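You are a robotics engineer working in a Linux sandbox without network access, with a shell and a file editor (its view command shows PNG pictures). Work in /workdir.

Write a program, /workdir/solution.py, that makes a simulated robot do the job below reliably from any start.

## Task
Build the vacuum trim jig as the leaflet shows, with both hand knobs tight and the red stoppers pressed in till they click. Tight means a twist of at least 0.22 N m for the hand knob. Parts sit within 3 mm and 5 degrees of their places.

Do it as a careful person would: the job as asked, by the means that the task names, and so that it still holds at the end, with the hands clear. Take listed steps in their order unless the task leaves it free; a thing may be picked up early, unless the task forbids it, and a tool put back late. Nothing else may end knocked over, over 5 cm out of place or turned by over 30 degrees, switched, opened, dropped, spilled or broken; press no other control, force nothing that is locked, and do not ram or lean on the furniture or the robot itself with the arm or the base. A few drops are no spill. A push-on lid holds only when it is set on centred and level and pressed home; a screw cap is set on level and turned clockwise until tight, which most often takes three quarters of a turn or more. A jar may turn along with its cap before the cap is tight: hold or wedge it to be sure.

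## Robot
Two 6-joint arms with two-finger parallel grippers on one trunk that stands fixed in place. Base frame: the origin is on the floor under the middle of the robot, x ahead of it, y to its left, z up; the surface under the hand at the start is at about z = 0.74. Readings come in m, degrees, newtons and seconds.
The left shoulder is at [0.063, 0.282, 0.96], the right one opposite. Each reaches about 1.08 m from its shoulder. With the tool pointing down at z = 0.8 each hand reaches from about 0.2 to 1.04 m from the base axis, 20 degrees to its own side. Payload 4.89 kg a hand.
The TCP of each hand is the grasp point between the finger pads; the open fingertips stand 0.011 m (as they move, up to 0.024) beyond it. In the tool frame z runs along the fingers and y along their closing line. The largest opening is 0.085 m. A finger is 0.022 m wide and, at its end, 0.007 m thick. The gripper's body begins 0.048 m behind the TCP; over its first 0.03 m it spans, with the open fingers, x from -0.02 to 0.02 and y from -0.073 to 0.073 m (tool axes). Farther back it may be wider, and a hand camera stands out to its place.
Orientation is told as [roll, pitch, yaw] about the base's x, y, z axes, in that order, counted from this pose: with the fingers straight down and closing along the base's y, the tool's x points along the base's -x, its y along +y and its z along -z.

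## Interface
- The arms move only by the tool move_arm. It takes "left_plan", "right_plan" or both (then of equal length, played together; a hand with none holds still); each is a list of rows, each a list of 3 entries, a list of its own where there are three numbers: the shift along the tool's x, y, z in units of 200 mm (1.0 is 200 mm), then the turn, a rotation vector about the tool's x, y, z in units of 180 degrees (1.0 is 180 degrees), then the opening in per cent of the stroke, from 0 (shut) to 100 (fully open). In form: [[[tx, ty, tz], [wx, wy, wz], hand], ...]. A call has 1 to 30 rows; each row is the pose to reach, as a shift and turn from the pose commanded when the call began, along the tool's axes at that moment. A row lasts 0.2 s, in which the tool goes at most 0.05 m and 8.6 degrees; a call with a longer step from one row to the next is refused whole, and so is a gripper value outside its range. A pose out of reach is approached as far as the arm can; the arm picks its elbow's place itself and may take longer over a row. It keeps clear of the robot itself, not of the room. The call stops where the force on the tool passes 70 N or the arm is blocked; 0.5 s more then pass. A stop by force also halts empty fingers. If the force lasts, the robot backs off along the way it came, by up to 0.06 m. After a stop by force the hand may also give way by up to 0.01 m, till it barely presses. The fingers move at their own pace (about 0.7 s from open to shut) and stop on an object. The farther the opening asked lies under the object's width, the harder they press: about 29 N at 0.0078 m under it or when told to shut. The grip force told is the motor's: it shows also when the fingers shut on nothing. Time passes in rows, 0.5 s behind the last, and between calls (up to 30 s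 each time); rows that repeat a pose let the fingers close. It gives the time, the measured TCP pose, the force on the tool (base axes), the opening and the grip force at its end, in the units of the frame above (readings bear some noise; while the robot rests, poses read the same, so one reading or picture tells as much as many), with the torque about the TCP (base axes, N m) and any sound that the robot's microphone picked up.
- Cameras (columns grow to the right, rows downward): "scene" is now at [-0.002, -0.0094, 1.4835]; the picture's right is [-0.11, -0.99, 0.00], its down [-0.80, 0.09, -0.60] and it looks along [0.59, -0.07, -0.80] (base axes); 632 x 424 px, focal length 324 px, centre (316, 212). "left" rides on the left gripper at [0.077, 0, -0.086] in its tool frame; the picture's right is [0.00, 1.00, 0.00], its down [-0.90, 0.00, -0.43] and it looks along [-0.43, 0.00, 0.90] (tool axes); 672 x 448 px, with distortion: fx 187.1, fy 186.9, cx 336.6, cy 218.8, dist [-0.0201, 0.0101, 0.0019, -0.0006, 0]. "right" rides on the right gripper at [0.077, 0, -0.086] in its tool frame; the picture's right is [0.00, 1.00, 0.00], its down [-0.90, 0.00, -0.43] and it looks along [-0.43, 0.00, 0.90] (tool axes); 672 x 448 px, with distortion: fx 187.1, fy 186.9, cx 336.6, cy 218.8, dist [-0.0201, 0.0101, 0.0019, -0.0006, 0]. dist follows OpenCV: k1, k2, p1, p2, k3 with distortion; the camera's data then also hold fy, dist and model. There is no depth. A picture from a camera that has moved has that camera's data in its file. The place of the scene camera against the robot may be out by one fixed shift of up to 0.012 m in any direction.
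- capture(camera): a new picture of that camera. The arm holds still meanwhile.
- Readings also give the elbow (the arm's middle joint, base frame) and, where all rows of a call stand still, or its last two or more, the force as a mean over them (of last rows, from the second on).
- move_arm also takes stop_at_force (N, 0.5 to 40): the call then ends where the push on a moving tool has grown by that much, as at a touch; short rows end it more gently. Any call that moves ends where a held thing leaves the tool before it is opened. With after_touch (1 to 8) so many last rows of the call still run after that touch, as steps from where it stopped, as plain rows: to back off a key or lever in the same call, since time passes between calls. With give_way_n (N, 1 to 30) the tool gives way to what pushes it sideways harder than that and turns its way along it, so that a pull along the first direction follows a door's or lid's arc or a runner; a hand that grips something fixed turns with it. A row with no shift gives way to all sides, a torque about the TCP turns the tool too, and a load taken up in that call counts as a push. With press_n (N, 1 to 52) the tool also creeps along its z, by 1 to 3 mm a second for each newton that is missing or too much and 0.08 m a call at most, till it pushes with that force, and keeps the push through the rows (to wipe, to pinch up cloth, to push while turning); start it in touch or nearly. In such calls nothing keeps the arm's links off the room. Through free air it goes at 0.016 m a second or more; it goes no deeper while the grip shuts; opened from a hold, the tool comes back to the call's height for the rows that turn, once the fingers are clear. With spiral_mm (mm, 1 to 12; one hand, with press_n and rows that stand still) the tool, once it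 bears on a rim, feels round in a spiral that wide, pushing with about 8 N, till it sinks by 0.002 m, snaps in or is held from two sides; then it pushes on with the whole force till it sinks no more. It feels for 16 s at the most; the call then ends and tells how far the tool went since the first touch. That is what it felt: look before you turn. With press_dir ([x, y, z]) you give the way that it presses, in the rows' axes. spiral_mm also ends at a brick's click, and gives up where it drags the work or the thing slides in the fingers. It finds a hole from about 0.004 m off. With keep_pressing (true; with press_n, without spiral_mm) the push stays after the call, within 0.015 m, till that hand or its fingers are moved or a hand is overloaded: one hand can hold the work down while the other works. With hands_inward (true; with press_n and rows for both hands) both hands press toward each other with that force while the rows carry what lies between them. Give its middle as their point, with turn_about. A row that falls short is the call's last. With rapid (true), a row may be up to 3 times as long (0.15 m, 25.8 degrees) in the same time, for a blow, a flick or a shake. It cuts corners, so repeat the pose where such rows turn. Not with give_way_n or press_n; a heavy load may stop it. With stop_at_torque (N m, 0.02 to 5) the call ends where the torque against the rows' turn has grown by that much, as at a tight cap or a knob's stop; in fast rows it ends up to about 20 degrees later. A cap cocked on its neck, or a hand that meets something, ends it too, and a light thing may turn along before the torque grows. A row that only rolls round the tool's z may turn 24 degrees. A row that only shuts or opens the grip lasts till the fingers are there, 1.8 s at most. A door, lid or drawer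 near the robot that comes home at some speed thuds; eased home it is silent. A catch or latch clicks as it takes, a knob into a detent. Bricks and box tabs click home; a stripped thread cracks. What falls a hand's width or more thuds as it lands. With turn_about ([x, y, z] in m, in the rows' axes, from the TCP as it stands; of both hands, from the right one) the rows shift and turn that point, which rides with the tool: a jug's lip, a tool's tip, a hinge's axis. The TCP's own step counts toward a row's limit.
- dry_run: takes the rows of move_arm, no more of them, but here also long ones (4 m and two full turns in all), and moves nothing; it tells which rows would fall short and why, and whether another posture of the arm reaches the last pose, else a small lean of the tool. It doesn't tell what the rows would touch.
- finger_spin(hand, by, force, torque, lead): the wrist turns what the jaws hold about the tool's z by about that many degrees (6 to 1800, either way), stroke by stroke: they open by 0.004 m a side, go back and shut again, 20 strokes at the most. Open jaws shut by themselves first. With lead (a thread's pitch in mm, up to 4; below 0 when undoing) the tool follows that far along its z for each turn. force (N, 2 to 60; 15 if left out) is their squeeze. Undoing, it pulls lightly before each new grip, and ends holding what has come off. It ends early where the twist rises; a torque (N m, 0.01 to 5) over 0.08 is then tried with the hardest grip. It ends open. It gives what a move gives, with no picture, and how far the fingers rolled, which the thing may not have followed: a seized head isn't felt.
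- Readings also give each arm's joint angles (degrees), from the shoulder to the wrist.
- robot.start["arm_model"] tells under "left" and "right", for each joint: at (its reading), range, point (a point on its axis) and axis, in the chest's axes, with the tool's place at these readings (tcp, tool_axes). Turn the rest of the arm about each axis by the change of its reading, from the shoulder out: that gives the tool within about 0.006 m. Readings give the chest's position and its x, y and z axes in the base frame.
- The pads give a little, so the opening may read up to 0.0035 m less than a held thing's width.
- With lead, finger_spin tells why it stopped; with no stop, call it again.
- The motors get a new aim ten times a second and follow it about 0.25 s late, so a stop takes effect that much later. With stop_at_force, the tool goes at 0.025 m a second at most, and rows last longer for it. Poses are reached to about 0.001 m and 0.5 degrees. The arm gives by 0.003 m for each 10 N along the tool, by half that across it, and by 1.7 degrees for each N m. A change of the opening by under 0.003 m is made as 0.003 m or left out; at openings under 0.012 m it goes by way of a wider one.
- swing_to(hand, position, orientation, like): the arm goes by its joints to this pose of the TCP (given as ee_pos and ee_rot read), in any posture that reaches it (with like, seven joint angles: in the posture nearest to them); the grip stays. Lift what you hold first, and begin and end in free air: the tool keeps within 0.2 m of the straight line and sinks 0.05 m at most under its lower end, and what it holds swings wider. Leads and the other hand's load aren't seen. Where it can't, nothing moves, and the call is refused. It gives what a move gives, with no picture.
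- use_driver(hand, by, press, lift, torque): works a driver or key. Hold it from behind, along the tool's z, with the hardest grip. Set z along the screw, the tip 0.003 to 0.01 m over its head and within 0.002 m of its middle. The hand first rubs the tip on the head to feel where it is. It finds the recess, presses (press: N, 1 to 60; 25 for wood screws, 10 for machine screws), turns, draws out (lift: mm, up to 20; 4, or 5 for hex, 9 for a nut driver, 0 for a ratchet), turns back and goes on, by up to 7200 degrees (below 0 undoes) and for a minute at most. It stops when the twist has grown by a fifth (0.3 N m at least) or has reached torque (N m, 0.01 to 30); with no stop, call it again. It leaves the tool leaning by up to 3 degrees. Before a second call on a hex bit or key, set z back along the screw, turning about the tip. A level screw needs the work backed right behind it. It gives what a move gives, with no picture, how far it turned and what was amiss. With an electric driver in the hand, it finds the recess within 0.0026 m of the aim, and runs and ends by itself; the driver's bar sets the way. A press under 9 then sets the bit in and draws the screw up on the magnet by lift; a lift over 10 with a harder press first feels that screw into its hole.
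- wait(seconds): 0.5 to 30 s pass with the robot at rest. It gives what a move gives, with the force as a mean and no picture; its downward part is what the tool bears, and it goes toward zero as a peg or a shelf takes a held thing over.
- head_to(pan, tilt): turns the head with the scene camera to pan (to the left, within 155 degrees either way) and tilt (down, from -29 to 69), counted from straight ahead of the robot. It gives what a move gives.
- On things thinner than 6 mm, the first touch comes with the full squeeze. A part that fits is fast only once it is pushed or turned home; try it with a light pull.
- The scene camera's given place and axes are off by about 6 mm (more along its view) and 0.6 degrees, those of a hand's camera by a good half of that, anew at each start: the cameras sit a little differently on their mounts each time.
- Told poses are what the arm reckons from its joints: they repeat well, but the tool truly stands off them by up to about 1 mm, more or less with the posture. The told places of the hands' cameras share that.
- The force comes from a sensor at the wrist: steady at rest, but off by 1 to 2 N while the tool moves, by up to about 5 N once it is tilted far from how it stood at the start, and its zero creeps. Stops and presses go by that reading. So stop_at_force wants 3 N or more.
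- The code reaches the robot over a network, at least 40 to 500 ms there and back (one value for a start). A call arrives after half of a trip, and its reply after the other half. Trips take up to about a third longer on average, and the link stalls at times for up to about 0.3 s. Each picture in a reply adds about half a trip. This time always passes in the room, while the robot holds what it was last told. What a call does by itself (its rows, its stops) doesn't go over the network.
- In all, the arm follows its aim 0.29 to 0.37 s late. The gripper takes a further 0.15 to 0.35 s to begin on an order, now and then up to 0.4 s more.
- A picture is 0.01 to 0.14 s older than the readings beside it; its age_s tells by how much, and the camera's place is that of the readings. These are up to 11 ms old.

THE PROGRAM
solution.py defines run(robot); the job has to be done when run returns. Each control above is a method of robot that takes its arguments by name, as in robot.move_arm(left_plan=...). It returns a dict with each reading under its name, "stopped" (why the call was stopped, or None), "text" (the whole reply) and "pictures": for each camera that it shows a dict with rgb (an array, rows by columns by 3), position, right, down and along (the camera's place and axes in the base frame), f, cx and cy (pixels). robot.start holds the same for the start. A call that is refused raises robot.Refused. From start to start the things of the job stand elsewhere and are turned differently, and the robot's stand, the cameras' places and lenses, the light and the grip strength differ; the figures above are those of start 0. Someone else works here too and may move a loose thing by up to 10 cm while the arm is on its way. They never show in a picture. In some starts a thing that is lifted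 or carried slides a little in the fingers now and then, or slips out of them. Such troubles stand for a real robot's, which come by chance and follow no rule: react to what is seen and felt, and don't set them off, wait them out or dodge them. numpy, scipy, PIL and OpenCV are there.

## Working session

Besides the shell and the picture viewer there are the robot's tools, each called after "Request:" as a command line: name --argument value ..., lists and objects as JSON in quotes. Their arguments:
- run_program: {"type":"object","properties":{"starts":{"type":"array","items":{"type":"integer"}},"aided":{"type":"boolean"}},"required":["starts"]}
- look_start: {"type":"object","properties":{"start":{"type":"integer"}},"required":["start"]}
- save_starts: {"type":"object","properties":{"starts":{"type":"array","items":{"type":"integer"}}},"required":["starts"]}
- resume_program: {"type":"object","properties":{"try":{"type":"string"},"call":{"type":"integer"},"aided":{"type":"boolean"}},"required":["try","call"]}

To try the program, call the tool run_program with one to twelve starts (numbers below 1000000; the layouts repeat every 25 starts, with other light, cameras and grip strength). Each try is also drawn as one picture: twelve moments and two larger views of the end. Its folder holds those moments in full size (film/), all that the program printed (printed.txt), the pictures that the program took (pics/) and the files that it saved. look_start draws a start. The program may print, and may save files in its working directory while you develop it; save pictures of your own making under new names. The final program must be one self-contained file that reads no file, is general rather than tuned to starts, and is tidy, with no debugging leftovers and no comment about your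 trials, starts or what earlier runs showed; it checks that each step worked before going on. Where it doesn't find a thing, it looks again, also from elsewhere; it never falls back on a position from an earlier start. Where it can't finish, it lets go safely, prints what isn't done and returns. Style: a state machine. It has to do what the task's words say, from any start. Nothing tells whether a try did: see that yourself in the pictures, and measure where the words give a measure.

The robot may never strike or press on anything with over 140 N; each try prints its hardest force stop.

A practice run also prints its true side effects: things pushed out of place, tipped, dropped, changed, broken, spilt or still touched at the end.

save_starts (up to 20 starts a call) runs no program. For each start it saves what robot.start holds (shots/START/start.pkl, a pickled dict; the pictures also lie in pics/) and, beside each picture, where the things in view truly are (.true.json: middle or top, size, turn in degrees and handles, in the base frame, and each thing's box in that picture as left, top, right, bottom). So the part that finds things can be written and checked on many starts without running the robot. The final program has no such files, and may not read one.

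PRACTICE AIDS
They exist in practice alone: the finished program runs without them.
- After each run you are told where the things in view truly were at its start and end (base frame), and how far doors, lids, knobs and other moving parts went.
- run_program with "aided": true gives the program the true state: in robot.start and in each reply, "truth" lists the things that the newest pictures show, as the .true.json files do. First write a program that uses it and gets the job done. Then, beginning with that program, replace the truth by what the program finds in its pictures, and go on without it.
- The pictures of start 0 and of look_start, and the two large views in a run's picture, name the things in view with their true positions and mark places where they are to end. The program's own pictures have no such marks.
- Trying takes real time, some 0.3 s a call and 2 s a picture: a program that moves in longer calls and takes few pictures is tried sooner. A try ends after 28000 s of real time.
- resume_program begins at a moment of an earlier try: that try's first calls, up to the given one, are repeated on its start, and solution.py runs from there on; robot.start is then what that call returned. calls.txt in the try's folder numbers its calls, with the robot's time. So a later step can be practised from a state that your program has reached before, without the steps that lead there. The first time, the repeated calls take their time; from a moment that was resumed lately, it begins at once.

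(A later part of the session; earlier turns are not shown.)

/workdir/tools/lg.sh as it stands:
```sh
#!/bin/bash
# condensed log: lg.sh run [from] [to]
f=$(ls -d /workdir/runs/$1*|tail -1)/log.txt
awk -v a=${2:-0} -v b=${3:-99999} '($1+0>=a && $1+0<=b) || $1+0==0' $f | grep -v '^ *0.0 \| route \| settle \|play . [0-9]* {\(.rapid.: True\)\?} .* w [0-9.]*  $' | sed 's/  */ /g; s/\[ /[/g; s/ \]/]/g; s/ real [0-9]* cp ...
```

Request:
run_program --starts '[106,111,115,109]'

```text
start 106: the program ran to its end; ended at 1203 s after 567 calls; force stops 0; side effects: none; picture: runs/036_start106/film.png
truly, at the start (base frame, m): jig base middle [0.815, 0.033, 0.797], turned -135.0 degrees; long wall middle [0.994, 0.276, 0.771], turned -48.0 degrees; long wall middle [0.91, 0.254, 0.771], turned -55.0 degrees; plain end wall middle [0.727, -0.217, 0.767], turned -130.0 degrees; holed baffle middle [0.985, -0.022, 0.767], turned 118.0 degrees; hose end wall middle [0.596, -0.107, 0.767], turned -133.0 degrees; fiber gasket middle [1.045, 0.394, 0.756], turned -58.0 degrees; resin nest middle [0.488, -0.243, 0.754], turned -44.0 degrees; crown block middle [0.531, -0.036, 0.751], turned -135.0 degrees; dowel pin middle [0.643, 0.221, 0.757], turned -23.0 degrees; spacer ring middle [0.734, 0.219, 0.764], turned -84.0 degrees; tooling ball middle [0.869, 0.389, 0.76], turned -91.0 degrees; flanged bushing middle [0.559, 0.104, 0.752], turned -114.0 degrees; dowel pin middle [0.764, 0.314, 0.757], turned 93.0 degrees; spacer ring middle [0.764, 0.247, 0.764], turned 59.0 degrees; tooling ball middle [0.628, 0.178, 0.76], turned 28.0 degrees
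truly, at the end (base frame, m): jig base middle [0.815, 0.033, 0.797], turned -135.0 degrees; long wall middle [0.779, 0.07, 0.788], turned -135.0 degrees; long wall middle [0.853, -0.003, 0.788], turned 45.0 degrees; hose end wall middle [0.727, -0.055, 0.792], turned -135.0 degrees; resin nest middle [0.816, 0.033, 0.838], turned -135.0 degrees; crown block middle [0.815, 0.033, 0.863], turned -135.0 degrees; dowel pin middle [0.796, 0.013, 0.853], turned -35.0 degrees; spacer ring middle [0.759, -0.022, 0.841], turned -114.0 degrees; tooling ball middle [0.877, 0.189, 0.771], turned -9.0 degrees; dowel pin middle [0.835, 0.053, 0.853], turned 88.0 degrees; spacer ring middle [0.872, 0.09, 0.841], turned 53.0 degrees; tooling ball middle [0.661, -0.028, 0.771], turned 15.0 degrees; flanged bushing middle [0.754, -0.122, 0.762], turned -68.0 degrees; hand knob middle [0.872, 0.09, 0.861], turned 108.0 degrees; port stopper middle [0.749, 0.012, 0.837], turned -122.0 degrees; hand knob middle [0.759, -0.023, 0.861], turned 149.0 degrees

start 111: the program ran to its end; ended at 1387 s after 596 calls; force stops 4, the hardest at 70 N; side effects: fx rack on the floor; fx plug1 on the floor; picture: runs/036_start111/film.png
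truly, at the start (base frame, m): jig base middle [0.603, 0.15, 0.797], turned -90.0 degrees; long wall middle [0.552, 0.443, 0.771], turned 5.0 degrees; long wall middle [0.643, 0.383, 0.771], turned 5.0 degrees; plain end wall middle [0.633, -0.074, 0.767], turned 112.0 degrees; holed baffle middle [0.753, -0.041, 0.767], turned 14.0 degrees; hose end wall middle [0.542, -0.105, 0.767], turned -180.0 degrees; fiber gasket middle [0.5, 0.562, 0.756], turned 8.0 degrees; resin nest middle [0.542, -0.318, 0.754], turned 102.0 degrees; crown block middle [0.4, -0.191, 0.751], turned 102.0 degrees; dowel pin middle [0.487, 0.177, 0.757], turned -180.0 degrees; spacer ring middle [0.363, 0.103, 0.745], turned 11.0 degrees; tooling ball middle [0.407, 0.234, 0.765], turned -90.0 degrees; flanged bushing middle [0.358, 0.157, 0.752], turned 179.0 degrees; dowel pin middle [0.378, 0.416, 0.757], turned -161.0 degrees; spacer ring middle [0.483, -0.063, 0.745], turned -32.0 degrees; tooling ball middle [0.414, 0.387, 0.76], turned -46.0 degrees
truly, at the end (base frame, m): jig base middle [0.407, 0.216, 0.797], turned -42.0 degrees; long wall middle [0.371, 0.178, 0.788], turned -42.0 degrees; fiber gasket middle [0.407, 0.215, 0.822], turned -42.0 degrees; resin nest middle [0.406, 0.217, 0.838], turned -42.0 degrees; crown block middle [0.4, -0.191, 0.751], turned 102.0 degrees; dowel pin middle [0.296, 0.124, 0.051], turned 154.0 degrees; spacer ring middle [0.465, 0.162, 0.841], turned 33.0 degrees; tooling ball middle [0.475, 0.064, 0.771], turned -66.0 degrees; flanged bushing middle [0.338, 0.368, 0.762], turned -170.0 degrees; dowel pin middle [0.378, 0.416, 0.757], turned -161.0 degrees; spacer ring middle [0.348, 0.27, 0.841], turned 26.0 degrees; tooling ball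 middle [0.249, 0.27, 0.771], turned -31.0 degrees; hand knob middle [0.422, 0.261, 0.858], turned 45.0 degrees; port stopper middle [0.427, -0.079, 0.75], turned -125.0 degrees; hand knob middle [0.347, 0.27, 0.861], turned 32.0 degrees
Not done (stopped in row 2 (left hand): the force on the tool passed its limit at 70 N (the readings are from after the stop); the commanded pose is now the measured one): knob, knob, dowel, dowel, stopper, stopper, crown

start 115: the program ran to its end; ended at 733 s after 374 calls; force stops 0; side effects: none; picture: runs/036_start115/film.png
truly, at the start (base frame, m): jig base middle [0.815, 0.104, 0.797], turned -135.0 degrees; long wall middle [0.989, 0.324, 0.771], turned -43.0 degrees; long wall middle [0.98, 0.234, 0.771], turned -46.0 degrees; plain end wall middle [0.699, -0.135, 0.767], turned -59.0 degrees; holed baffle middle [0.794, -0.118, 0.767], turned -42.0 degrees; hose end wall middle [0.614, -0.053, 0.767], turned 132.0 degrees; fiber gasket middle [1.041, 0.479, 0.756], turned -37.0 degrees; resin nest middle [0.41, -0.187, 0.754], turned 156.0 degrees; crown block middle [0.506, -0.003, 0.751], turned 29.0 degrees; dowel pin middle [0.886, -0.037, 0.757], turned -30.0 degrees; spacer ring middle [0.452, 0.061, 0.745], turned -117.0 degrees; tooling ball middle [0.569, 0.194, 0.76], turned -59.0 degrees; flanged bushing middle [0.686, 0.322, 0.752], turned 19.0 degrees; dowel pin middle [0.745, 0.2, 0.757], turned -13.0 degrees; spacer ring middle [0.762, 0.343, 0.764], turned 155.0 degrees; tooling ball middle [0.788, 0.416, 0.76], turned 140.0 degrees
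truly, at the end (base frame, m): jig base middle [0.815, 0.104, 0.797], turned -135.0 degrees; long wall middle [0.989, 0.324, 0.771], turned -43.0 degrees; long wall middle [0.981, 0.234, 0.771], turned -46.0 degrees; plain end wall middle [0.699, -0.135, 0.767], turned -59.0 degrees; holed baffle middle [0.794, -0.118, 0.767], turned -42.0 degrees; hose end wall middle [0.614, -0.053, 0.767], turned 132.0 degrees; fiber gasket middle [1.041, 0.479, 0.756], turned -37.0 degrees; resin nest middle [0.41, -0.187, 0.754], turned 156.0 degrees; crown block middle [0.506, -0.003, 0.751], turned 29.0 degrees; spacer ring middle [0.452, 0.061, 0.745], turned -117.0 degrees; tooling ball middle [0.65, -0.243, 0.748], turned -85.0 degrees; flanged bushing middle [0.686, 0.322, 0.752], turned 19.0 degrees; dowel pin middle [0.745, 0.2, 0.757], turned -13.0 degrees; spacer ring middle [0.762, 0.343, 0.764], turned 155.0 degrees; flanged bushing middle [0.673, -0.08, 0.752], turned -71.0 degrees; hand knob middle [0.535, 0.051, 0.755], turned -142.0 degrees
Not done (no ball was found): ball, ball, bushing, bushing, long wall, long wall, hose wall, baffle, plain wall, gasket, nest, ring, ring, knob, knob, dowel, dowel, stopper, stopper, crown

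start 109: the program ran to its end; ended at 1200 s after 611 calls; force stops 0; side effects: none; picture: runs/036_start109/film.png
truly, at the start (base frame, m): jig base middle [0.553, 0.2, 0.797], turned -90.0 degrees; long wall middle [0.511, 0.482, 0.771], turned 7.0 degrees; long wall middle [0.421, 0.41, 0.771], turned -178.0 degrees; plain end wall middle [0.682, -0.028, 0.767], turned 105.0 degrees; holed baffle middle [0.577, -0.057, 0.767], turned 174.0 degrees; hose end wall middle [0.523, -0.064, 0.767], turned 179.0 degrees; fiber gasket middle [0.502, 0.618, 0.756], turned -17.0 degrees; resin nest middle [0.527, -0.219, 0.754], turned 172.0 degrees; crown block middle [0.398, -0.055, 0.751], turned -90.0 degrees; spacer ring middle [0.417, 0.006, 0.745], turned -119.0 degrees; tooling ball middle [0.314, 0.327, 0.76], turned 171.0 degrees; flanged bushing middle [0.311, 0.061, 0.752], turned 49.0 degrees; spacer ring middle [0.385, 0.111, 0.764], turned 42.0 degrees; tooling ball middle [0.672, 0.301, 0.76], turned 51.0 degrees; flanged bushing middle [0.342, -0.188, 0.752], turned -85.0 degrees; hand knob middle [0.347, -0.091, 0.749], turned -19.0 degrees
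truly, at the end (base frame, m): jig base middle [0.551, 0.198, 0.797], turned -90.0 degrees; long wall middle [0.499, 0.198, 0.788], turned -90.0 degrees; resin nest middle [0.551, 0.199, 0.838], turned -90.0 degrees; crown block middle [0.551, 0.198, 0.863], turned -90.0 degrees; dowel pin middle [0.551, 0.226, 0.853], turned 58.0 degrees; spacer ring middle [0.551, 0.278, 0.841], turned -140.0 degrees; tooling ball middle [0.486, 0.045, 0.771], turned 145.0 degrees; dowel pin middle [0.552, 0.17, 0.853], turned 156.0 degrees; spacer ring middle [0.552, 0.118, 0.841], turned 53.0 degrees; tooling ball middle [0.485, 0.351, 0.771], turned 63.0 degrees; flanged bushing middle [0.618, 0.045, 0.762], turned -75.0 degrees; hand knob middle [0.551, 0.278, 0.861], turned -43.0 degrees; port stopper middle [0.52, 0.137, 0.837], turned 133.0 degrees; hand knob middle [0.551, 0.118, 0.861], turned -65.0 degrees; port stopper middle [0.519, 0.261, 0.837], turned 149.0 degrees
```

```bash
cd /workdir; for s in 106 109 111 115; do head -1 runs/036_start$s/log.txt; grep "==" runs/036_start$s/log.txt | tail -1; done; W=260 tools/lg.sh 036_start115 | grep -v "search\|missing" | head -120
```

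```text
   0.0 began Sat Dec 26 13:40:34 2026
1197.5 == finish call 566 real 3482 cpu 135 mem 609 crown
   0.0 began Sat Dec 26 13:40:32 2026
1194.8 == finish call 610 real 3474 cpu 164 mem 607 crown
   0.0 began Sat Dec 26 13:40:36 2026
1383.3 == finish call 595 real 4003 cpu 192 mem 605 knob
   0.0 began Sat Dec 26 13:40:33 2026
 712.6 == finish call 373 real 1736 cpu 211 mem 610 ball
 6.1 == calibrate_cameras call 3 
 24.0 mount [-1.52 2.72 0.33] base [815.47 103.68 740.] -135.07344436268326 0.7712194631528282
 77.2 mount [-1. 1.51 0.9] base [815.25 103.77 740.] -135.0272183080779 0.7459244779160829
 91.7 == survey call 66 
 91.7 found rack [0.27 -172.13 12.5] tilt 0
 91.7 found long wall [-208.51 24.91 31.5] tilt 0
 91.7 found long wall [-278.57 -33.09 31.5] tilt 0
 91.7 found nest [492.45 -80.36 13.99] tilt 0
 91.7 found gasket [-424.94 -105.84 16.] tilt 0
 91.7 found crown [294.54 -142.78 11.] tilt 0
 91.7 found plain wall [251.38 86.84 27.5] tilt 0
 91.7 found baffle [171.88 141.75 27.5] tilt 0
 91.7 found hose wall [253.42 -30.39 27.5] tilt 0
 91.7 found bushing [-62.44 -245.79 12.13] tilt 0
 91.7 found bushing [230.65 29.24 11.95] tilt 0
 91.7 found knob [235.46 -160.52 14.98] tilt 180
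 91.7 found ring [287.46 -226.82 5.13] tilt 0
 91.7 found knob [-229.22 -215.37 9.29] tilt 102
 91.7 found stopper [-7.41 -251.37 10.53] tilt 0
 91.7 found stopper [-182. -148.14 10.54] tilt 0
 91.7 found ring [-131.89 -206.92 24.16] tilt 0
 91.7 found ball [-200.59 -240.42 19.91] tilt 0
 91.7 found ball [111.26 -237.77 19.94] tilt 0
 91.7 found dowel [49.76 149.63 16.93] tilt 0
 91.7 == choose call 66 
 130.6 == choose call 72 
 144.2 found dowel [365.69 281.8 8.84] tilt 90
 144.2 == choose call 78 
 144.2 == inspect call 78 ball
 157.6 inspect ball moved 0.2 0.0 tilt 0 ball 22/0.49 ball 22/0.50 dowel 5/0.27 ring -20/0.26
 157.6 == plan call 83 ball
 157.6 plan ball left cost 0.7 tilts 0 0 w 0.016 seat [-153. -66. 11.] drop 0.003
 157.6 == fetch call 83 ball
 165.2 fetch ball moved 0.1 0.0 edges 0.51 colour 1.00 len 30
 168.4 play l 11 {'stop_at_force': 6} off [0.1 0.23 -0.63] F [0.3 0. 0.4] w 30.0 
 169.9 gripped 15.6 for 16.0 32.8
 169.9 == carry call 87 ball
 172.7 == aim call 88 ball
 172.7 SLID? 0.37 -> 0.54 (np.float64(0.005687892544324632), np.float64(0.7488936505409125))
 172.7 hold [4.49 0.02 3.49] [-0.04 0.75 0.] edges 0.37 colour 0.54
 172.7 base seen [-0.2 0.29 -0.04] [-0. -0.01 -0.01] length 487 edges 0.71
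 179.1 == insert call 93 ball
 179.1 over part off [0.33 0.21 15.37] [0.03 -0.1 134.75] F [0.1 0.2 -0.5] T [-0.04 0.01 0.01]
 180.7 play l 4 {'stop_at_force': 4} off [-0.57 -0.23 0.14] F [-0.3 -0.1 0.6] w 15.6 
 180.7 entered part off [0.34 0.08 10.77] [0.03 -0.1 134.85] F [-0.3 -0.1 0.6] T [0.06 -0.03 0.]
 182.0 play l 3 {'stop_at_force': 8} off [-0.67 -0.33 7.92] F [-0.1 -0.2 0.9] w 15.6 stopped in row 3 (left hand): FORCE 
 182.0 home part off [0.47 0.07 10.77] [0.03 -0.1 134.75] F [-0.1 -0.2 0.9] T [0.03 0.01 0.01]
 182.0 SLID? 0.22 -> 0.37 (np.float64(0.0030126331119395113), np.float64(0.3918053837490335))
 182.0 hold [2.84 -0.01 -0.99] [0.03 -0.39 -0.] edges 0.22 colour 0.41
 182.0 height 12.1
 182.0 == withdraw call 96 ball
 182.0 RETRY ball
 184.7 == aim call 97 ball
 184.7 SLID? 0.25 -> 0.40 (np.float64(0.0022976486924512754), np.float64(10.020325714772282))
 184.7 hold [1.01 0.06 2.06] [-0.09 10.02 -0.] edges 0.25 colour 0.30
 184.7 base seen [-0.02 -0.01 -0.24] [-0.01 -0.02 0.03] length 469 edges 0.70
 189.6 == insert call 101 ball
 189.6 over part off [0.29 0.18 15.66] [0.08 0.11 134.74] F [-0.5 0.8 -0.2] T [-0.1 -0.07 0.]
 191.2 play l 4 {'stop_at_force': 4} off [-0.18 0.55 -0.27] F [0.3 0.5 -0.6] w 15.6 
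 191.2 entered part off [0.28 0.05 10.07] [-0.04 0.16 134.74] F [0.3 0.5 -0.6] T [-0.07 0.03 0.01]
 192.7 play l 3 {'stop_at_force': 8} off [-0.28 0.65 5.7] F [0.2 0.2 0.3] w 15.6 stopped in row 3 (left hand): FORCE 
 192.7 home part off [0.28 -0.09 8.97] [-0.04 0.16 134.74] F [0.2 0.2 0.3] T [-0.03 0.02 0.]
 192.7 SLID? 0.20 -> 0.40 (np.float64(0.0187930989235626), np.float64(24.46135746233467))
 192.7 hold [-18.67 0. -2.17] [0.02 -24.46 -0.] edges 0.20 colour 0.35
 192.7 height 16.4
 192.7 == withdraw call 104 ball
 192.7 RETRY ball
 195.4 == aim call 105 ball
 195.4 hold [-0.73 0.04 -0.35] [0.02 -1.56 0.] edges 0.47 colour 0.45
 195.4 base seen [0.14 0.13 -0.02] [-0.01 -0.01 0.03] length 449 edges 0.71
 199.6 == insert call 109 ball
 199.6 over part off [0.7 0.29 15.67] [0.17 0.28 134.85] F [-0.3 -0.5 -0.5] T [0.09 -0.04 -0.02]
 201.2 play l 4 {'stop_at_force': 4} off [0.33 0.27 -0.14] F [-0.4 0. -0.3] w 15.6 
 201.2 entered part off [0.77 0.08 10.17] [0.17 0.28 134.85] F [-0.4 0. -0.3] T [0.01 -0.07 0.]
 202.6 play l 3 {'stop_at_force': 8} off [0.33 0.27 6.95] F [-0.4 -0.2 0.5] w 15.6 stopped in row 3 (left hand): FORCE 
 202.6 home part off [0.77 0.08 10.07] [0.17 0.28 134.85] F [-0.4 -0.2 0.5] T [0.03 -0.02 0.]
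 202.6 SLID? 0.41 -> 0.50 (np.float64(0.006856566556771067), np.float64(0.6731979811417338))
 202.6 hold [0.45 0.01 -0.04] [0.01 1.35 0.] edges 0.41 colour 0.68
 202.6 height 10.7
 202.6 == release call 112 ball
 205.6 == verify call 113 ball
 205.6 base seen [-0.06 -0.33 0.14] [-0.03 -0.03 -0.05] length 648 edges 0.74
 205.6 SEATED ball [-0.97 1.31 0.38] [0.01 0.15 -0.] level [-0.05 -0. 0.] edges 0.19 colour 0.43
 207.2 base seen [-0.04 -0.12 -0.17] [-0.02 -0.01 -0.01] length 527 edges 0.68
 207.2 SEATED ball [0.09 0.76 0.13] [0.08 -0.01 -0.] level [-0.24 0.17 0.01] edges 0.16 colour 0.36
 207.2 SETBACK 1 the ball does not sit in its seat
 207.2 LOST ball
 207.2 == choose call 116 ball
 217.4 found ball [-167.1 -53.1 32.74] tilt 92
 217.4 == choose call 122 ball
 217.4 == inspect call 122 ball
 225.9 inspect ball moved 0.3 0.0 tilt 0 ball 22/0.43 ball 23/0.43 dowel 11/0.26 ring -21/0.24
 225.9 == plan call 126 ball
 225.9 plan ball left cost 0.7 tilts 0 0 w 0.016 seat [-153. -66. 11.] drop 0.003
 225.9 == fetch call 126 ball
 232.4 fetch ball moved 0.2 0.0 edges 0.45 colour 1.00 len 30
 235.6 play l 11 {'stop_at_force': 6} off [-0. -0.3 -0.33] F [-0.4 0. 0.1] w 30.4 
 237.2 gripped 15.6 for 16.0 32.2
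 237.2 == carry call 130 ball
 240.7 == aim call 131 ball
 240.7 SLID? 0.35 -> 0.50 (np.float64(0.010030429137332689), np.float64(0.5519475559273956))
 240.7 hold [8.97 -0.03 -4.48] [0.04 -0.55 0.] edges 0.35 colour 0.36
 240.7 base seen [-0.02 0.11 0.03] [0. -0.01 -0.01] length 505 edges 0.70
 250.0 == insert call 138 ball
 250.0 over part off [0.97 0.04 22.39] [0.42 0.19 135.03] F [-0.7 1.2 10.4] T [0. -0.09 0.01]
 251.4 play l 9 {'stop_at_force': 4} off [0.35 -0.48 11.82] F [-0.4 0.8 0.6] w 15.6 stopped in row 4 (left hand): FORCE 
 251.4 entered part off [1.32 -0.03 22.39] [0.42 0.19 135.03] F [-0.4 0.8 0.6] T [-0.09 -0.04 0.01]
 251.4 == withdraw call 139 ball
 251.4 RETRY ball
 252.4 == aim call 140 ball
 252.4 SLID? 0.21 -> 0.43 (np.float64(0.0016775923417310073), np.float64(32.20013023396459))
 252.4 hold [1.01 -0.08 -1.33] [0.08 32.2 0.01] edges 0.21 colour 0.60
 252.4 base seen [-0.15 0.2 -0.25] [0. -0.02 0.03] length 474 edges 0.68
 252.4 BAD HOLD
 252.4 == set_aside call 141 ball
 252.4 SETBACK 2 the ball had to be put down too often
 259.0 hold [-0.41 0.09 -0.28] [-0.11 0.34 0.03] edges 0.48 colour 0.65
 262.0 play l 9 {'stop_at_force': 4} off [0.62 -0.27 2.48] F [0.5 0.7 1.8] w 15.6 stopped in row 9 (left hand): FORCE 
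 262.0 aside ball foot 1.5 [0.5 0.7 1.8]
 263.8 == choose call 145 ball
```

```bash
cd /workdir; grep -n "UPSET\|SETBACK\|RETRY\|LOST\|GONE\|SLID\|BAD\|JIG\|heard" runs/036_start1{06,09,11}/log.txt | sed 's/runs.036_start//; s/.log.txt//; s/  */ /g' | cut -c1-250 | head -90
```

```text
106:173: 199.4 RETRY ball
106:193: 209.9 RETRY ball
106:207: 216.3 RETRY ball
106:219: 220.9 RETRY ball
106:231: 225.7 RETRY ball
106:250: 236.6 SLID? 0.41 -> 0.42 (np.float64(0.0001070814951214723), np.float64(0.4220731793890434))
106:414: 364.0 RETRY long wall
106:744: 636.9 SETBACK 1 the knob had to be put down too often
106:770: 677.0 SETBACK 2 the knob had to be put down too often
106:887: 857.6 SETBACK 1 the knob had to be put down too often
106:1106:1105.4 play l 14 {'stop_at_force': 32} off [ 0.13 -0.19 13.98] F [-5.7 2.3 23.9] w 0.0 heard: snap
106:1147:1137.0 RETRY stopper
106:1150:1138.8 SLID? 0.41 -> 0.41 (np.float64(9.563312997143452e-05), np.float64(0.021424832802766525))
106:1171:1150.2 RETRY stopper
106:1174:1152.1 SLID? 0.41 -> 0.41 (np.float64(0.0031246769027271615), np.float64(0.5730689959382533))
106:1197:1166.9 play l 14 {'stop_at_force': 32} off [ 0.94 -0.35 13.55] F [-2.2 1.6 24.9] w 0.0 heard: snap
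109:298: 267.2 RETRY long wall
109:322: 277.9 RETRY long wall
109:385: 312.4 RETRY long wall
109:405: 320.7 RETRY long wall
109:427: 331.9 RETRY long wall
109:616: 446.4 SETBACK 1 the nest is not where it was
109:617: 446.4 LOST nest
109:709: 522.7 RETRY ring
109:791: 598.4 SETBACK 1 the knob had to be put down too often
109:819: 636.2 SETBACK 2 the knob had to be put down too often
109:933: 804.6 SETBACK 1 the knob had to be put down too often
109:959: 839.9 SETBACK 2 the knob had to be put down too often
109:1083:1000.2 RETRY dowel
109:1099:1007.5 SLID? 0.30 -> 0.51 (np.float64(0.0034366843975498595), np.float64(8.677789956161437))
109:1199:1081.5 play r 14 {'stop_at_force': 32} off [ 0.26 -0.38 14.67] F [-0.1 -1. 1.9] w 0.0 stopped in row 14 (right hand): FORCE heard: snap
109:1221:1115.8 SETBACK 1 the stopper had to be put down too often
109:1250:1148.5 SLID? 0.40 -> 0.45 (np.float64(0.005715832775184066), np.float64(2.2712968395561264))
109:1274:1162.1 SLID? 0.37 -> 0.47 (np.float64(0.006441904877157258), np.float64(1.811202675751855))
109:1286:1170.5 play l 14 {'stop_at_force': 32} off [ 1.6 0.15 14.21] F [2.3 1.1 4.3] w 0.0 stopped in row 14 (left hand): FORCE heard: snap
111:157: 181.8 SETBACK 1 the ball is not where it was
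111:158: 181.8 LOST ball
111:190: 212.3 SLID? 0.31 -> 0.39 (np.float64(0.0026217298263777637), np.float64(8.215401355902378))
111:205: 221.1 SLID? 0.35 -> 0.39 (np.float64(0.010339673199899771), np.float64(0.17782886432738085))
111:232: 244.6 UPSET stopped in row 9 (left hand): the held thing left the tool; the commanded pose is now the measured one
111:233: 244.6 SETBACK 1 stopped in row 9 (left hand): the held thing left the tool; the commanded pose is now the measured one
111:235: 244.6 LOST bushing
111:306: 332.6 SETBACK 1 the bushing had to be put down too often
111:420: 429.5 RETRY long wall
111:434: 436.0 RETRY long wall
111:627: 581.3 UPSET stopped in row 7 (right hand): the held thing left the tool; the commanded pose is now the measured one
111:628: 581.3 SETBACK 1 stopped in row 7 (right hand): the held thing left the tool; the commanded pose is now the measured one
111:630: 581.3 LOST nest
111:657: 612.2 SLID? 0.18 -> 0.69 (np.float64(0.00880982217770398), np.float64(0.31097281578948793))
111:780: 730.9 SETBACK 1 the knob is not where it was
111:781: 730.9 LOST knob
111:812: 772.4 SETBACK 2 the knob had to be put down too often
111:838: 812.6 SETBACK 3 the knob had to be put down too often
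111:937: 961.5 SETBACK 4 the knob does not sit in its seat
111:938: 961.5 LOST knob
111:970:1014.0 SETBACK 5 the knob had to be put down too often
111:998:1059.1 SETBACK 6 the knob had to be put down too often
111:1001:1064.1 SLID? 0.42 -> 0.61 (np.float64(0.0013074696387848775), np.float64(0.6270484538056731))
111:1028:1100.7 SLID? 0.40 -> 0.37 (np.float64(0.00026446810419183497), np.float64(0.7305089673200063))
111:1149:1302.4 UPSET the knob does not get tight
111:1150:1302.4 SETBACK 7 the knob does not get tight
111:1162:1314.8 JIG MOVED (np.float64(0.043884925287891195), np.float64(2.543324826583026))
111:1163:1314.8 GONE knob
111:1166:1314.8 SETBACK 10 no knob was found
111:1191:1354.4 play l 3 {'rapid': True} off [ 0.35 -0.48 2.2 ] F [ 9.7 -0.8 1.9] w 22.3 heard: thud, thud, thud
111:1194:1356.6 UPSET stopped in row 3 (left hand): the held thing left the tool; the commanded pose is now the measured one
111:1195:1356.6 SETBACK 11 stopped in row 3 (left hand): the held thing left the tool; the commanded pose is now the measured one
111:1203:1361.8 UPSET stopped in row 2 (left hand): the force on the tool passed its limit at 70 N (the readings are from after the stop); the commanded pose is now the measured one
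111:1204:1361.8 SETBACK 12 stopped in row 2 (left hand): the force on the tool passed its limit at 70 N (the readings are from after the stop); the commanded pose is now the measured one
111:1212:1368.2 UPSET stopped in row 2 (left hand): the force on the tool passed its limit at 70 N (the readings are from after the stop); the commanded pose is now the measured one
111:1213:1368.2 SETBACK 13 stopped in row 2 (left hand): the force on the tool passed its limit at 70 N (the readings are from after the stop); the commanded pose is now the measured one
111:1221:1373.9 UPSET stopped in row 2 (left hand): the force on the tool passed its limit at 70 N (the readings are from after the stop); the commanded pose is now the measured one
111:1222:1373.9 SETBACK 14 stopped in row 2 (left hand): the force on the tool passed its limit at 70 N (the readings are from after the stop); the commanded pose is now the measured one
111:1224:1377.4 play l 13 {'rapid': True} off [1.17 0.99 1.73] F [ 0.1 0. -0.4] w 46.4 heard: thud / stops so far: 3, the hardest at 70 N
111:1230:1379.2 UPSET stopped in row 2 (left hand): the force on the tool passed its limit at 70 N (the readings are from after the stop); the commanded pose is now the measured one
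111:1231:1379.2 SETBACK 15 stopped in row 2 (left hand): the force on the tool passed its limit at 70 N (the readings are from after the stop); the commanded pose is now the measured one
```

```bash
cd /workdir; cat tools/see.py tools/pk.py; ls runs/036_start115/see* | xargs -n1 basename | tr '\n' ' '; python tools/see.py 036_start115 '*hold' 256,150,416,290 4 2.4
```

```text
from lib import *
import os
os.chdir('/tmp'); exec(open('/workdir/src/y_dev.py').read().split('SAVE_AT =')[0].replace("open('log.txt', 'w')","None"))
Thing.__module__='x'
# usage: see.py run pattern [crop mm] [cols] [scale]
run=sys.argv[1]; files=[f for p in sys.argv[2].split(',') for f in sorted(glob.glob('/workdir/runs/%s*/see_%s*.pkl'%(run,p)))]
crop=eval(sys.argv[3]) if len(sys.argv)>3 else None; cols=int(sys.argv[4]) if len(sys.argv)>4 else 2; scale=float(sys.argv[5]) if len(sys.argv)>5 else 1
ims=[]
for f in files:
    views,things=undump(f)
    for v in views[:6]:
        ims.append(label(draw(v,things if os.environ.get('RAW') is None else [],scale,crop),os.path.basename(f)[4:-4]))
sheet(ims,cols); print(len(ims))
from lib import *
import os
os.chdir('/tmp'); exec(open('/workdir/src/y_dev.py').read().split('SAVE_AT =')[0].replace("open('log.txt', 'w')","None"))
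Thing.__module__='x'
def note(*a): pass
def seen(run,pat):
    return [(os.path.basename(f)[4:-4],*undump(f)) for p in pat.split(',') for f in sorted(glob.glob('/workdir/runs/%s*/see_%s*.pkl'%(run,p)))]
see_0066_survey.pkl see_0072_survey.pkl see_0078_survey.pkl see_0083_inspect.pkl see_0085_fetch.pkl see_0089_hold.pkl see_0096_hold.pkl see_0098_hold.pkl see_0104_hold.pkl see_0106_hold.pkl see_0112_hold.pkl see_0114_seated.pkl see_0116_seated.pkl see_0122_survey.pkl see_0126_inspect.pkl see_0128_fetch.pkl see_0132_hold.pkl see_0141_hold.pkl see_0143_hold.pkl see_0149_inspect.pkl see_0151_fetch.pkl see_0155_hold.pkl see_0162_hold.pkl see_0164_hold.pkl see_0170_inspect.pkl see_0173_fetch.pkl see_0177_hold.pkl see_0181_hold.pkl see_0183_hold.pkl see_0190_hold.pkl see_0197_hold.pkl see_0203_inspect.pkl see_0209_survey.pkl see_0215_survey.pkl see_0221_survey.pkl see_0228_inspect.pkl see_0234_survey.pkl see_0240_inspect.pkl see_0244_inspect.pkl see_0250_survey.pkl see_0299_survey.pkl see_0306_survey.pkl see_0312_survey.pkl see_0318_survey.pkl see_0324_survey.pkl see_0330_survey.pkl see_0373_survey.pkl    0.0 began Sat Dec 26 14:49:38 2026
17
```

View /workdir/view/a.png

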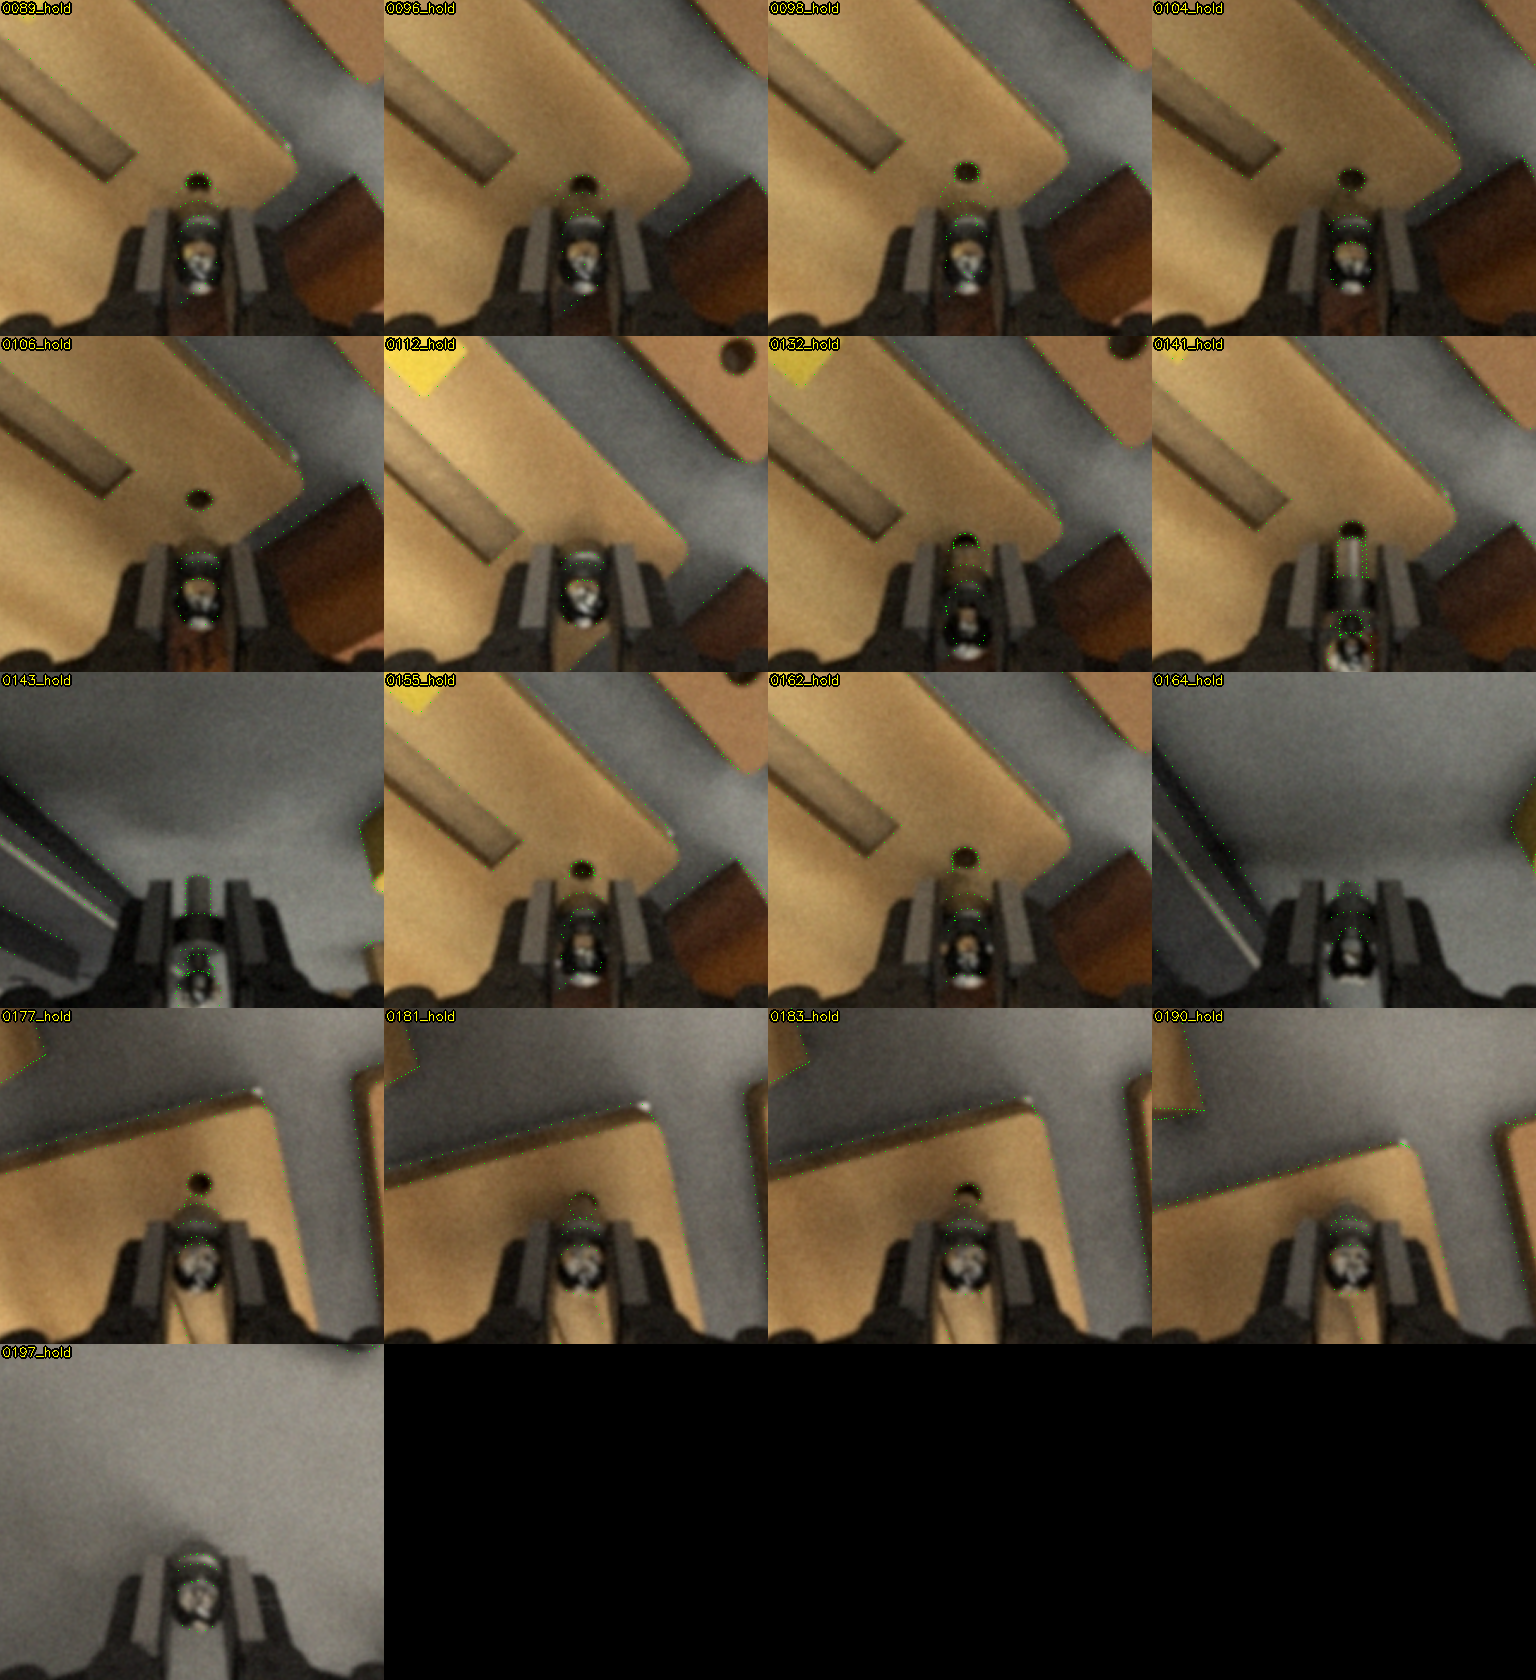

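```bash
cd /workdir; W=150 tools/lg.sh 036_start106 176 262 | grep -v "base seen\|== \|play" ; echo; W=170 tools/lg.sh 036_start111 165 345 | grep -v "base seen\|== \|play\|missing"
```

```text
 180.1 inspect ball moved 1.2 0.1 tilt 0 ball 25/0.52 ball 29/0.56 dowel 7/0.28 ring -19/0.23
 180.1 plan ball left cost 1.3 tilts 0 0 w 0.016 seat [-153. -66. 11.] drop 0.003
 184.8 fetch ball moved 0.4 0.0 edges 0.51 colour 1.00 len 31
 189.6 gripped 15.6 for 16.0 36.6
 193.3 hold [0.63 0.01 0.13] [-0. 1.46 0.] edges 0.49 colour 0.39
 197.8 over part off [0.07 -0.36 15.87] [0.38 0.12 134.81] F [0.6 0. -0.2] T [-0.01 0.13 0.04]
 199.4 entered part off [0.5 -0.36 13.77] [0.38 0.12 134.81] F [-0.4 -0.3 0.1] T [0.05 0.11 0.02]
 199.4 RETRY ball
 200.8 hold [0.31 0.05 0.1] [-0.04 1.04 0.] edges 0.50 colour 0.38
 208.2 over part off [-0.2 -0.19 15.85] [-0.25 -0.25 134.78] F [0.1 -0.2 -0.8] T [0.04 0.04 0.02]
 209.9 entered part off [0.14 -0.24 13.74] [-0.36 -0.2 134.78] F [-0.7 -0.2 0.7] T [0.05 0.04 0.03]
 209.9 RETRY ball
 211.4 hold [0.13 0.04 0.2] [-0.04 0.59 0.] edges 0.53 colour 0.37
 214.4 over part off [0.77 0.12 16.22] [0.29 0. 134.71] F [0.5 0.1 -0.6] T [-0.01 0.07 0.01]
 216.3 entered part off [0.58 -0.35 13.62] [0.34 0.12 134.72] F [-0.6 0.4 -0.3] T [0. 0.05 0.]
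 216.3 RETRY ball
 217.7 hold [-0.08 0.05 0.17] [-0.05 0.09 0.] edges 0.50 colour 0.29
 219.2 over part off [-0.54 0.23 15.56] [-0.1 -0.31 134.3] F [0.1 -0.3 -0.7] T [0.03 0.04 0.01]
 220.9 entered part off [-0.6 0.03 13.86] [-0.05 -0.19 134.4] F [0.1 -0.5 0.7] T [0.06 0.04 0.04]
 220.9 RETRY ball
 222.4 hold [-0.1 -0. 0.15] [-0. 0.11 -0.] edges 0.57 colour 0.34
 223.8 over part off [0.28 0.75 16.19] [-0.18 -0.14 134.38] F [0. -0.4 -0.4] T [0.07 0.01 0.04]
 225.7 entered part off [-0.01 0.89 13.59] [-0.18 -0.14 134.38] F [0.2 -0.2 0.3] T [0.03 0.06 0.01]
 225.7 RETRY ball
 227.2 hold [-0.01 0.02 0.16] [-0.02 0.22 0.] edges 0.57 colour 0.38
 233.2 over part off [0.27 -0.7 15.82] [0.36 0.22 134.33] F [0.5 0.1 -0.7] T [0. 0.1 0.01]
 235.1 entered part off [0.46 -0.9 12.2] [0.24 0.27 134.33] F [-0.4 -0.3 0.1] T [0.04 0.02 0.02]
 236.6 home part off [0.68 -1.11 11.5] [0.24 0.27 134.33] F [0.2 -0.3 -0.2] T [0.04 0.03 0.02]
 236.6 SLID? 0.41 -> 0.42 (np.float64(0.0001070814951214723), np.float64(0.4220731793890434))
 236.6 hold [-0.05 -0.03 0.16] [0.05 0.26 -0.] edges 0.41 colour 0.32
 236.6 height 11.8
 240.0 SEATED ball [-0.29 -0.27 0.1] [-0.1 -0.1 -0.] level [-0.28 -0.24 0.] edges 0.70 colour 0.76
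 247.3 inspect bushing moved 0.3 0.0 tilt 0 bushing 142/0.77
 247.3 plan bushing right cost 0.7 tilts 0 0 w 0.024 seat [153. 66. 9.5] drop 0.003
 258.4 fetch bushing moved 0.5 0.0 edges 0.81 colour 0.80 len 46

 175.9 inspect ball moved 0.4 0.0 tilt 0 ball 26/0.51 ball 26/0.50 dowel 9/0.28 ring -11/0.24
 175.9 plan ball left cost 0.7 tilts 0 0 w 0.016 seat [-153. -66. 11.] drop 0.003
 181.8 fetch ball moved 0.4 0.0 edges 0.34 colour 0.98 len 29
 181.8 SETBACK 1 the ball is not where it was
 181.8 LOST ball
 181.8 search [-236.71 -188.81 15.]
 192.6 found ball [-236.89 -189. 20.02] tilt 0
 200.6 inspect ball moved 0.4 0.0 tilt 0 ball 23/0.47 ball 23/0.47 dowel 12/0.35 ring -2/0.20
 200.6 plan ball left cost 0.7 tilts 0 0 w 0.016 seat [-153. -66. 11.] drop 0.003
 204.5 fetch ball moved 0.3 0.0 edges 0.50 colour 0.99 len 30
 209.5 gripped 15.5 for 16.0 30.0
 212.3 SLID? 0.31 -> 0.39 (np.float64(0.0026217298263777637), np.float64(8.215401355902378))
 212.3 hold [0.01 0.01 -0.34] [-0.01 0.85 -0.] edges 0.31 colour 0.46
 217.8 over part off [-0.1 -0.11 15.2] [-0.03 0.2 89.85] F [-0.1 0.7 0.] T [-0.12 -0.01 -0.01]
 219.6 entered part off [-0.4 0.02 9.89] [-0.11 0.28 89.84] F [-0.4 0.1 0.4] T [0.03 0.02 0.02]
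 221.1 home part off [-0.5 -0.01 3.] [-0.03 0.2 89.85] F [-0.4 0.2 0.] T [-0.02 -0.06 0.02]
 221.1 SLID? 0.35 -> 0.39 (np.float64(0.010339673199899771), np.float64(0.17782886432738085))
 221.1 hold [0.55 0. -0.16] [0.01 1.1 -0.] edges 0.35 colour 0.41
 221.1 height 3.3
 224.5 SEATED ball [0.37 0.21 0.] [0.08 -0.23 0.] level [0.34 0.06 0.] edges 0.52 colour 0.72
 231.4 inspect bushing moved 0.4 0.0 tilt 0 bushing 122/0.71
 231.4 plan bushing left cost 0.7 tilts 0 0 w 0.024 seat [-153. 66. 9.5] drop 0.003
 236.9 fetch bushing moved 0.5 0.0 edges 0.76 colour 0.85 len 46
 241.9 gripped 22.3 for 24.0 29.9
 244.6 UPSET stopped in row 9 (left hand): the held thing left the tool; the commanded pose is now the measured one
 244.6 SETBACK 1 stopped in row 9 (left hand): the held thing left the tool; the commanded pose is now the measured one
 244.6 LOST bushing
 248.1 search [-75.83 -97.64 15.]
 259.0 found bushing [-61.8 -150.8 31.39] tilt 180
 266.6 inspect bushing moved 0.7 0.0 tilt 0 bushing 116/0.79
 266.6 plan bushing right cost 1.3 tilts 0 0 w 0.024 seat [153. 66. 9.5] drop 0.0
 277.6 fetch bushing moved 0.7 0.0 edges 0.82 colour 0.90 len 46
 282.7 gripped 23.8 for 24.0 29.6
 285.7 hold [-0.33 0.05 1.26] [0.08 0.5 -0.] edges 0.65 colour 0.87
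 287.3 over part off [-0.15 0.07 16.77] [0.34 0.11 120.2] F [0.1 -0.3 -0.4] T [0.05 0. 0.01]
 289.1 entered part off [-0.08 0.14 11.69] [0.13 0.23 120.2] F [-0.1 -0.7 -0.6] T [0.07 0.07 0.01]
 291.0 home part off [0.12 -0.06 0.39] [0.13 0.23 120.2] F [-0.3 -0.2 -0.5] T [0.03 -0.06 0.]
 291.0 hold [-0.29 0.01 -0.09] [0.04 -1.11 0.] edges 0.73 colour 0.91
 291.0 height 1.1
 293.3 SEATED bushing [0.04 0.42 0.04] [-0. 0.1 0.01] level [0.05 0.43 0.01] edges 0.84 colour 0.91
 306.9 inspect bushing moved 0.7 0.0 tilt 180 bushing 118/0.45 bushing 120/0.45
 306.9 plan bushing right cost 11.2 tilts 45 45 w 0.024 seat ASIDE 90 drop 0.0
 327.6 fetch bushing moved 1.9 0.0 edges 0.59 colour 0.77 len 71
 332.6 gripped 24.1 for 24.0 29.8
 332.6 SETBACK 1 the bushing had to be put down too often
 337.4 hold [0.15 0.15 0.49] [0.04 -0.73 -0.02] edges 0.51 colour 0.91
 340.5 aside bushing foot 4.6 [-0.9 -2.6 -3.1]
```

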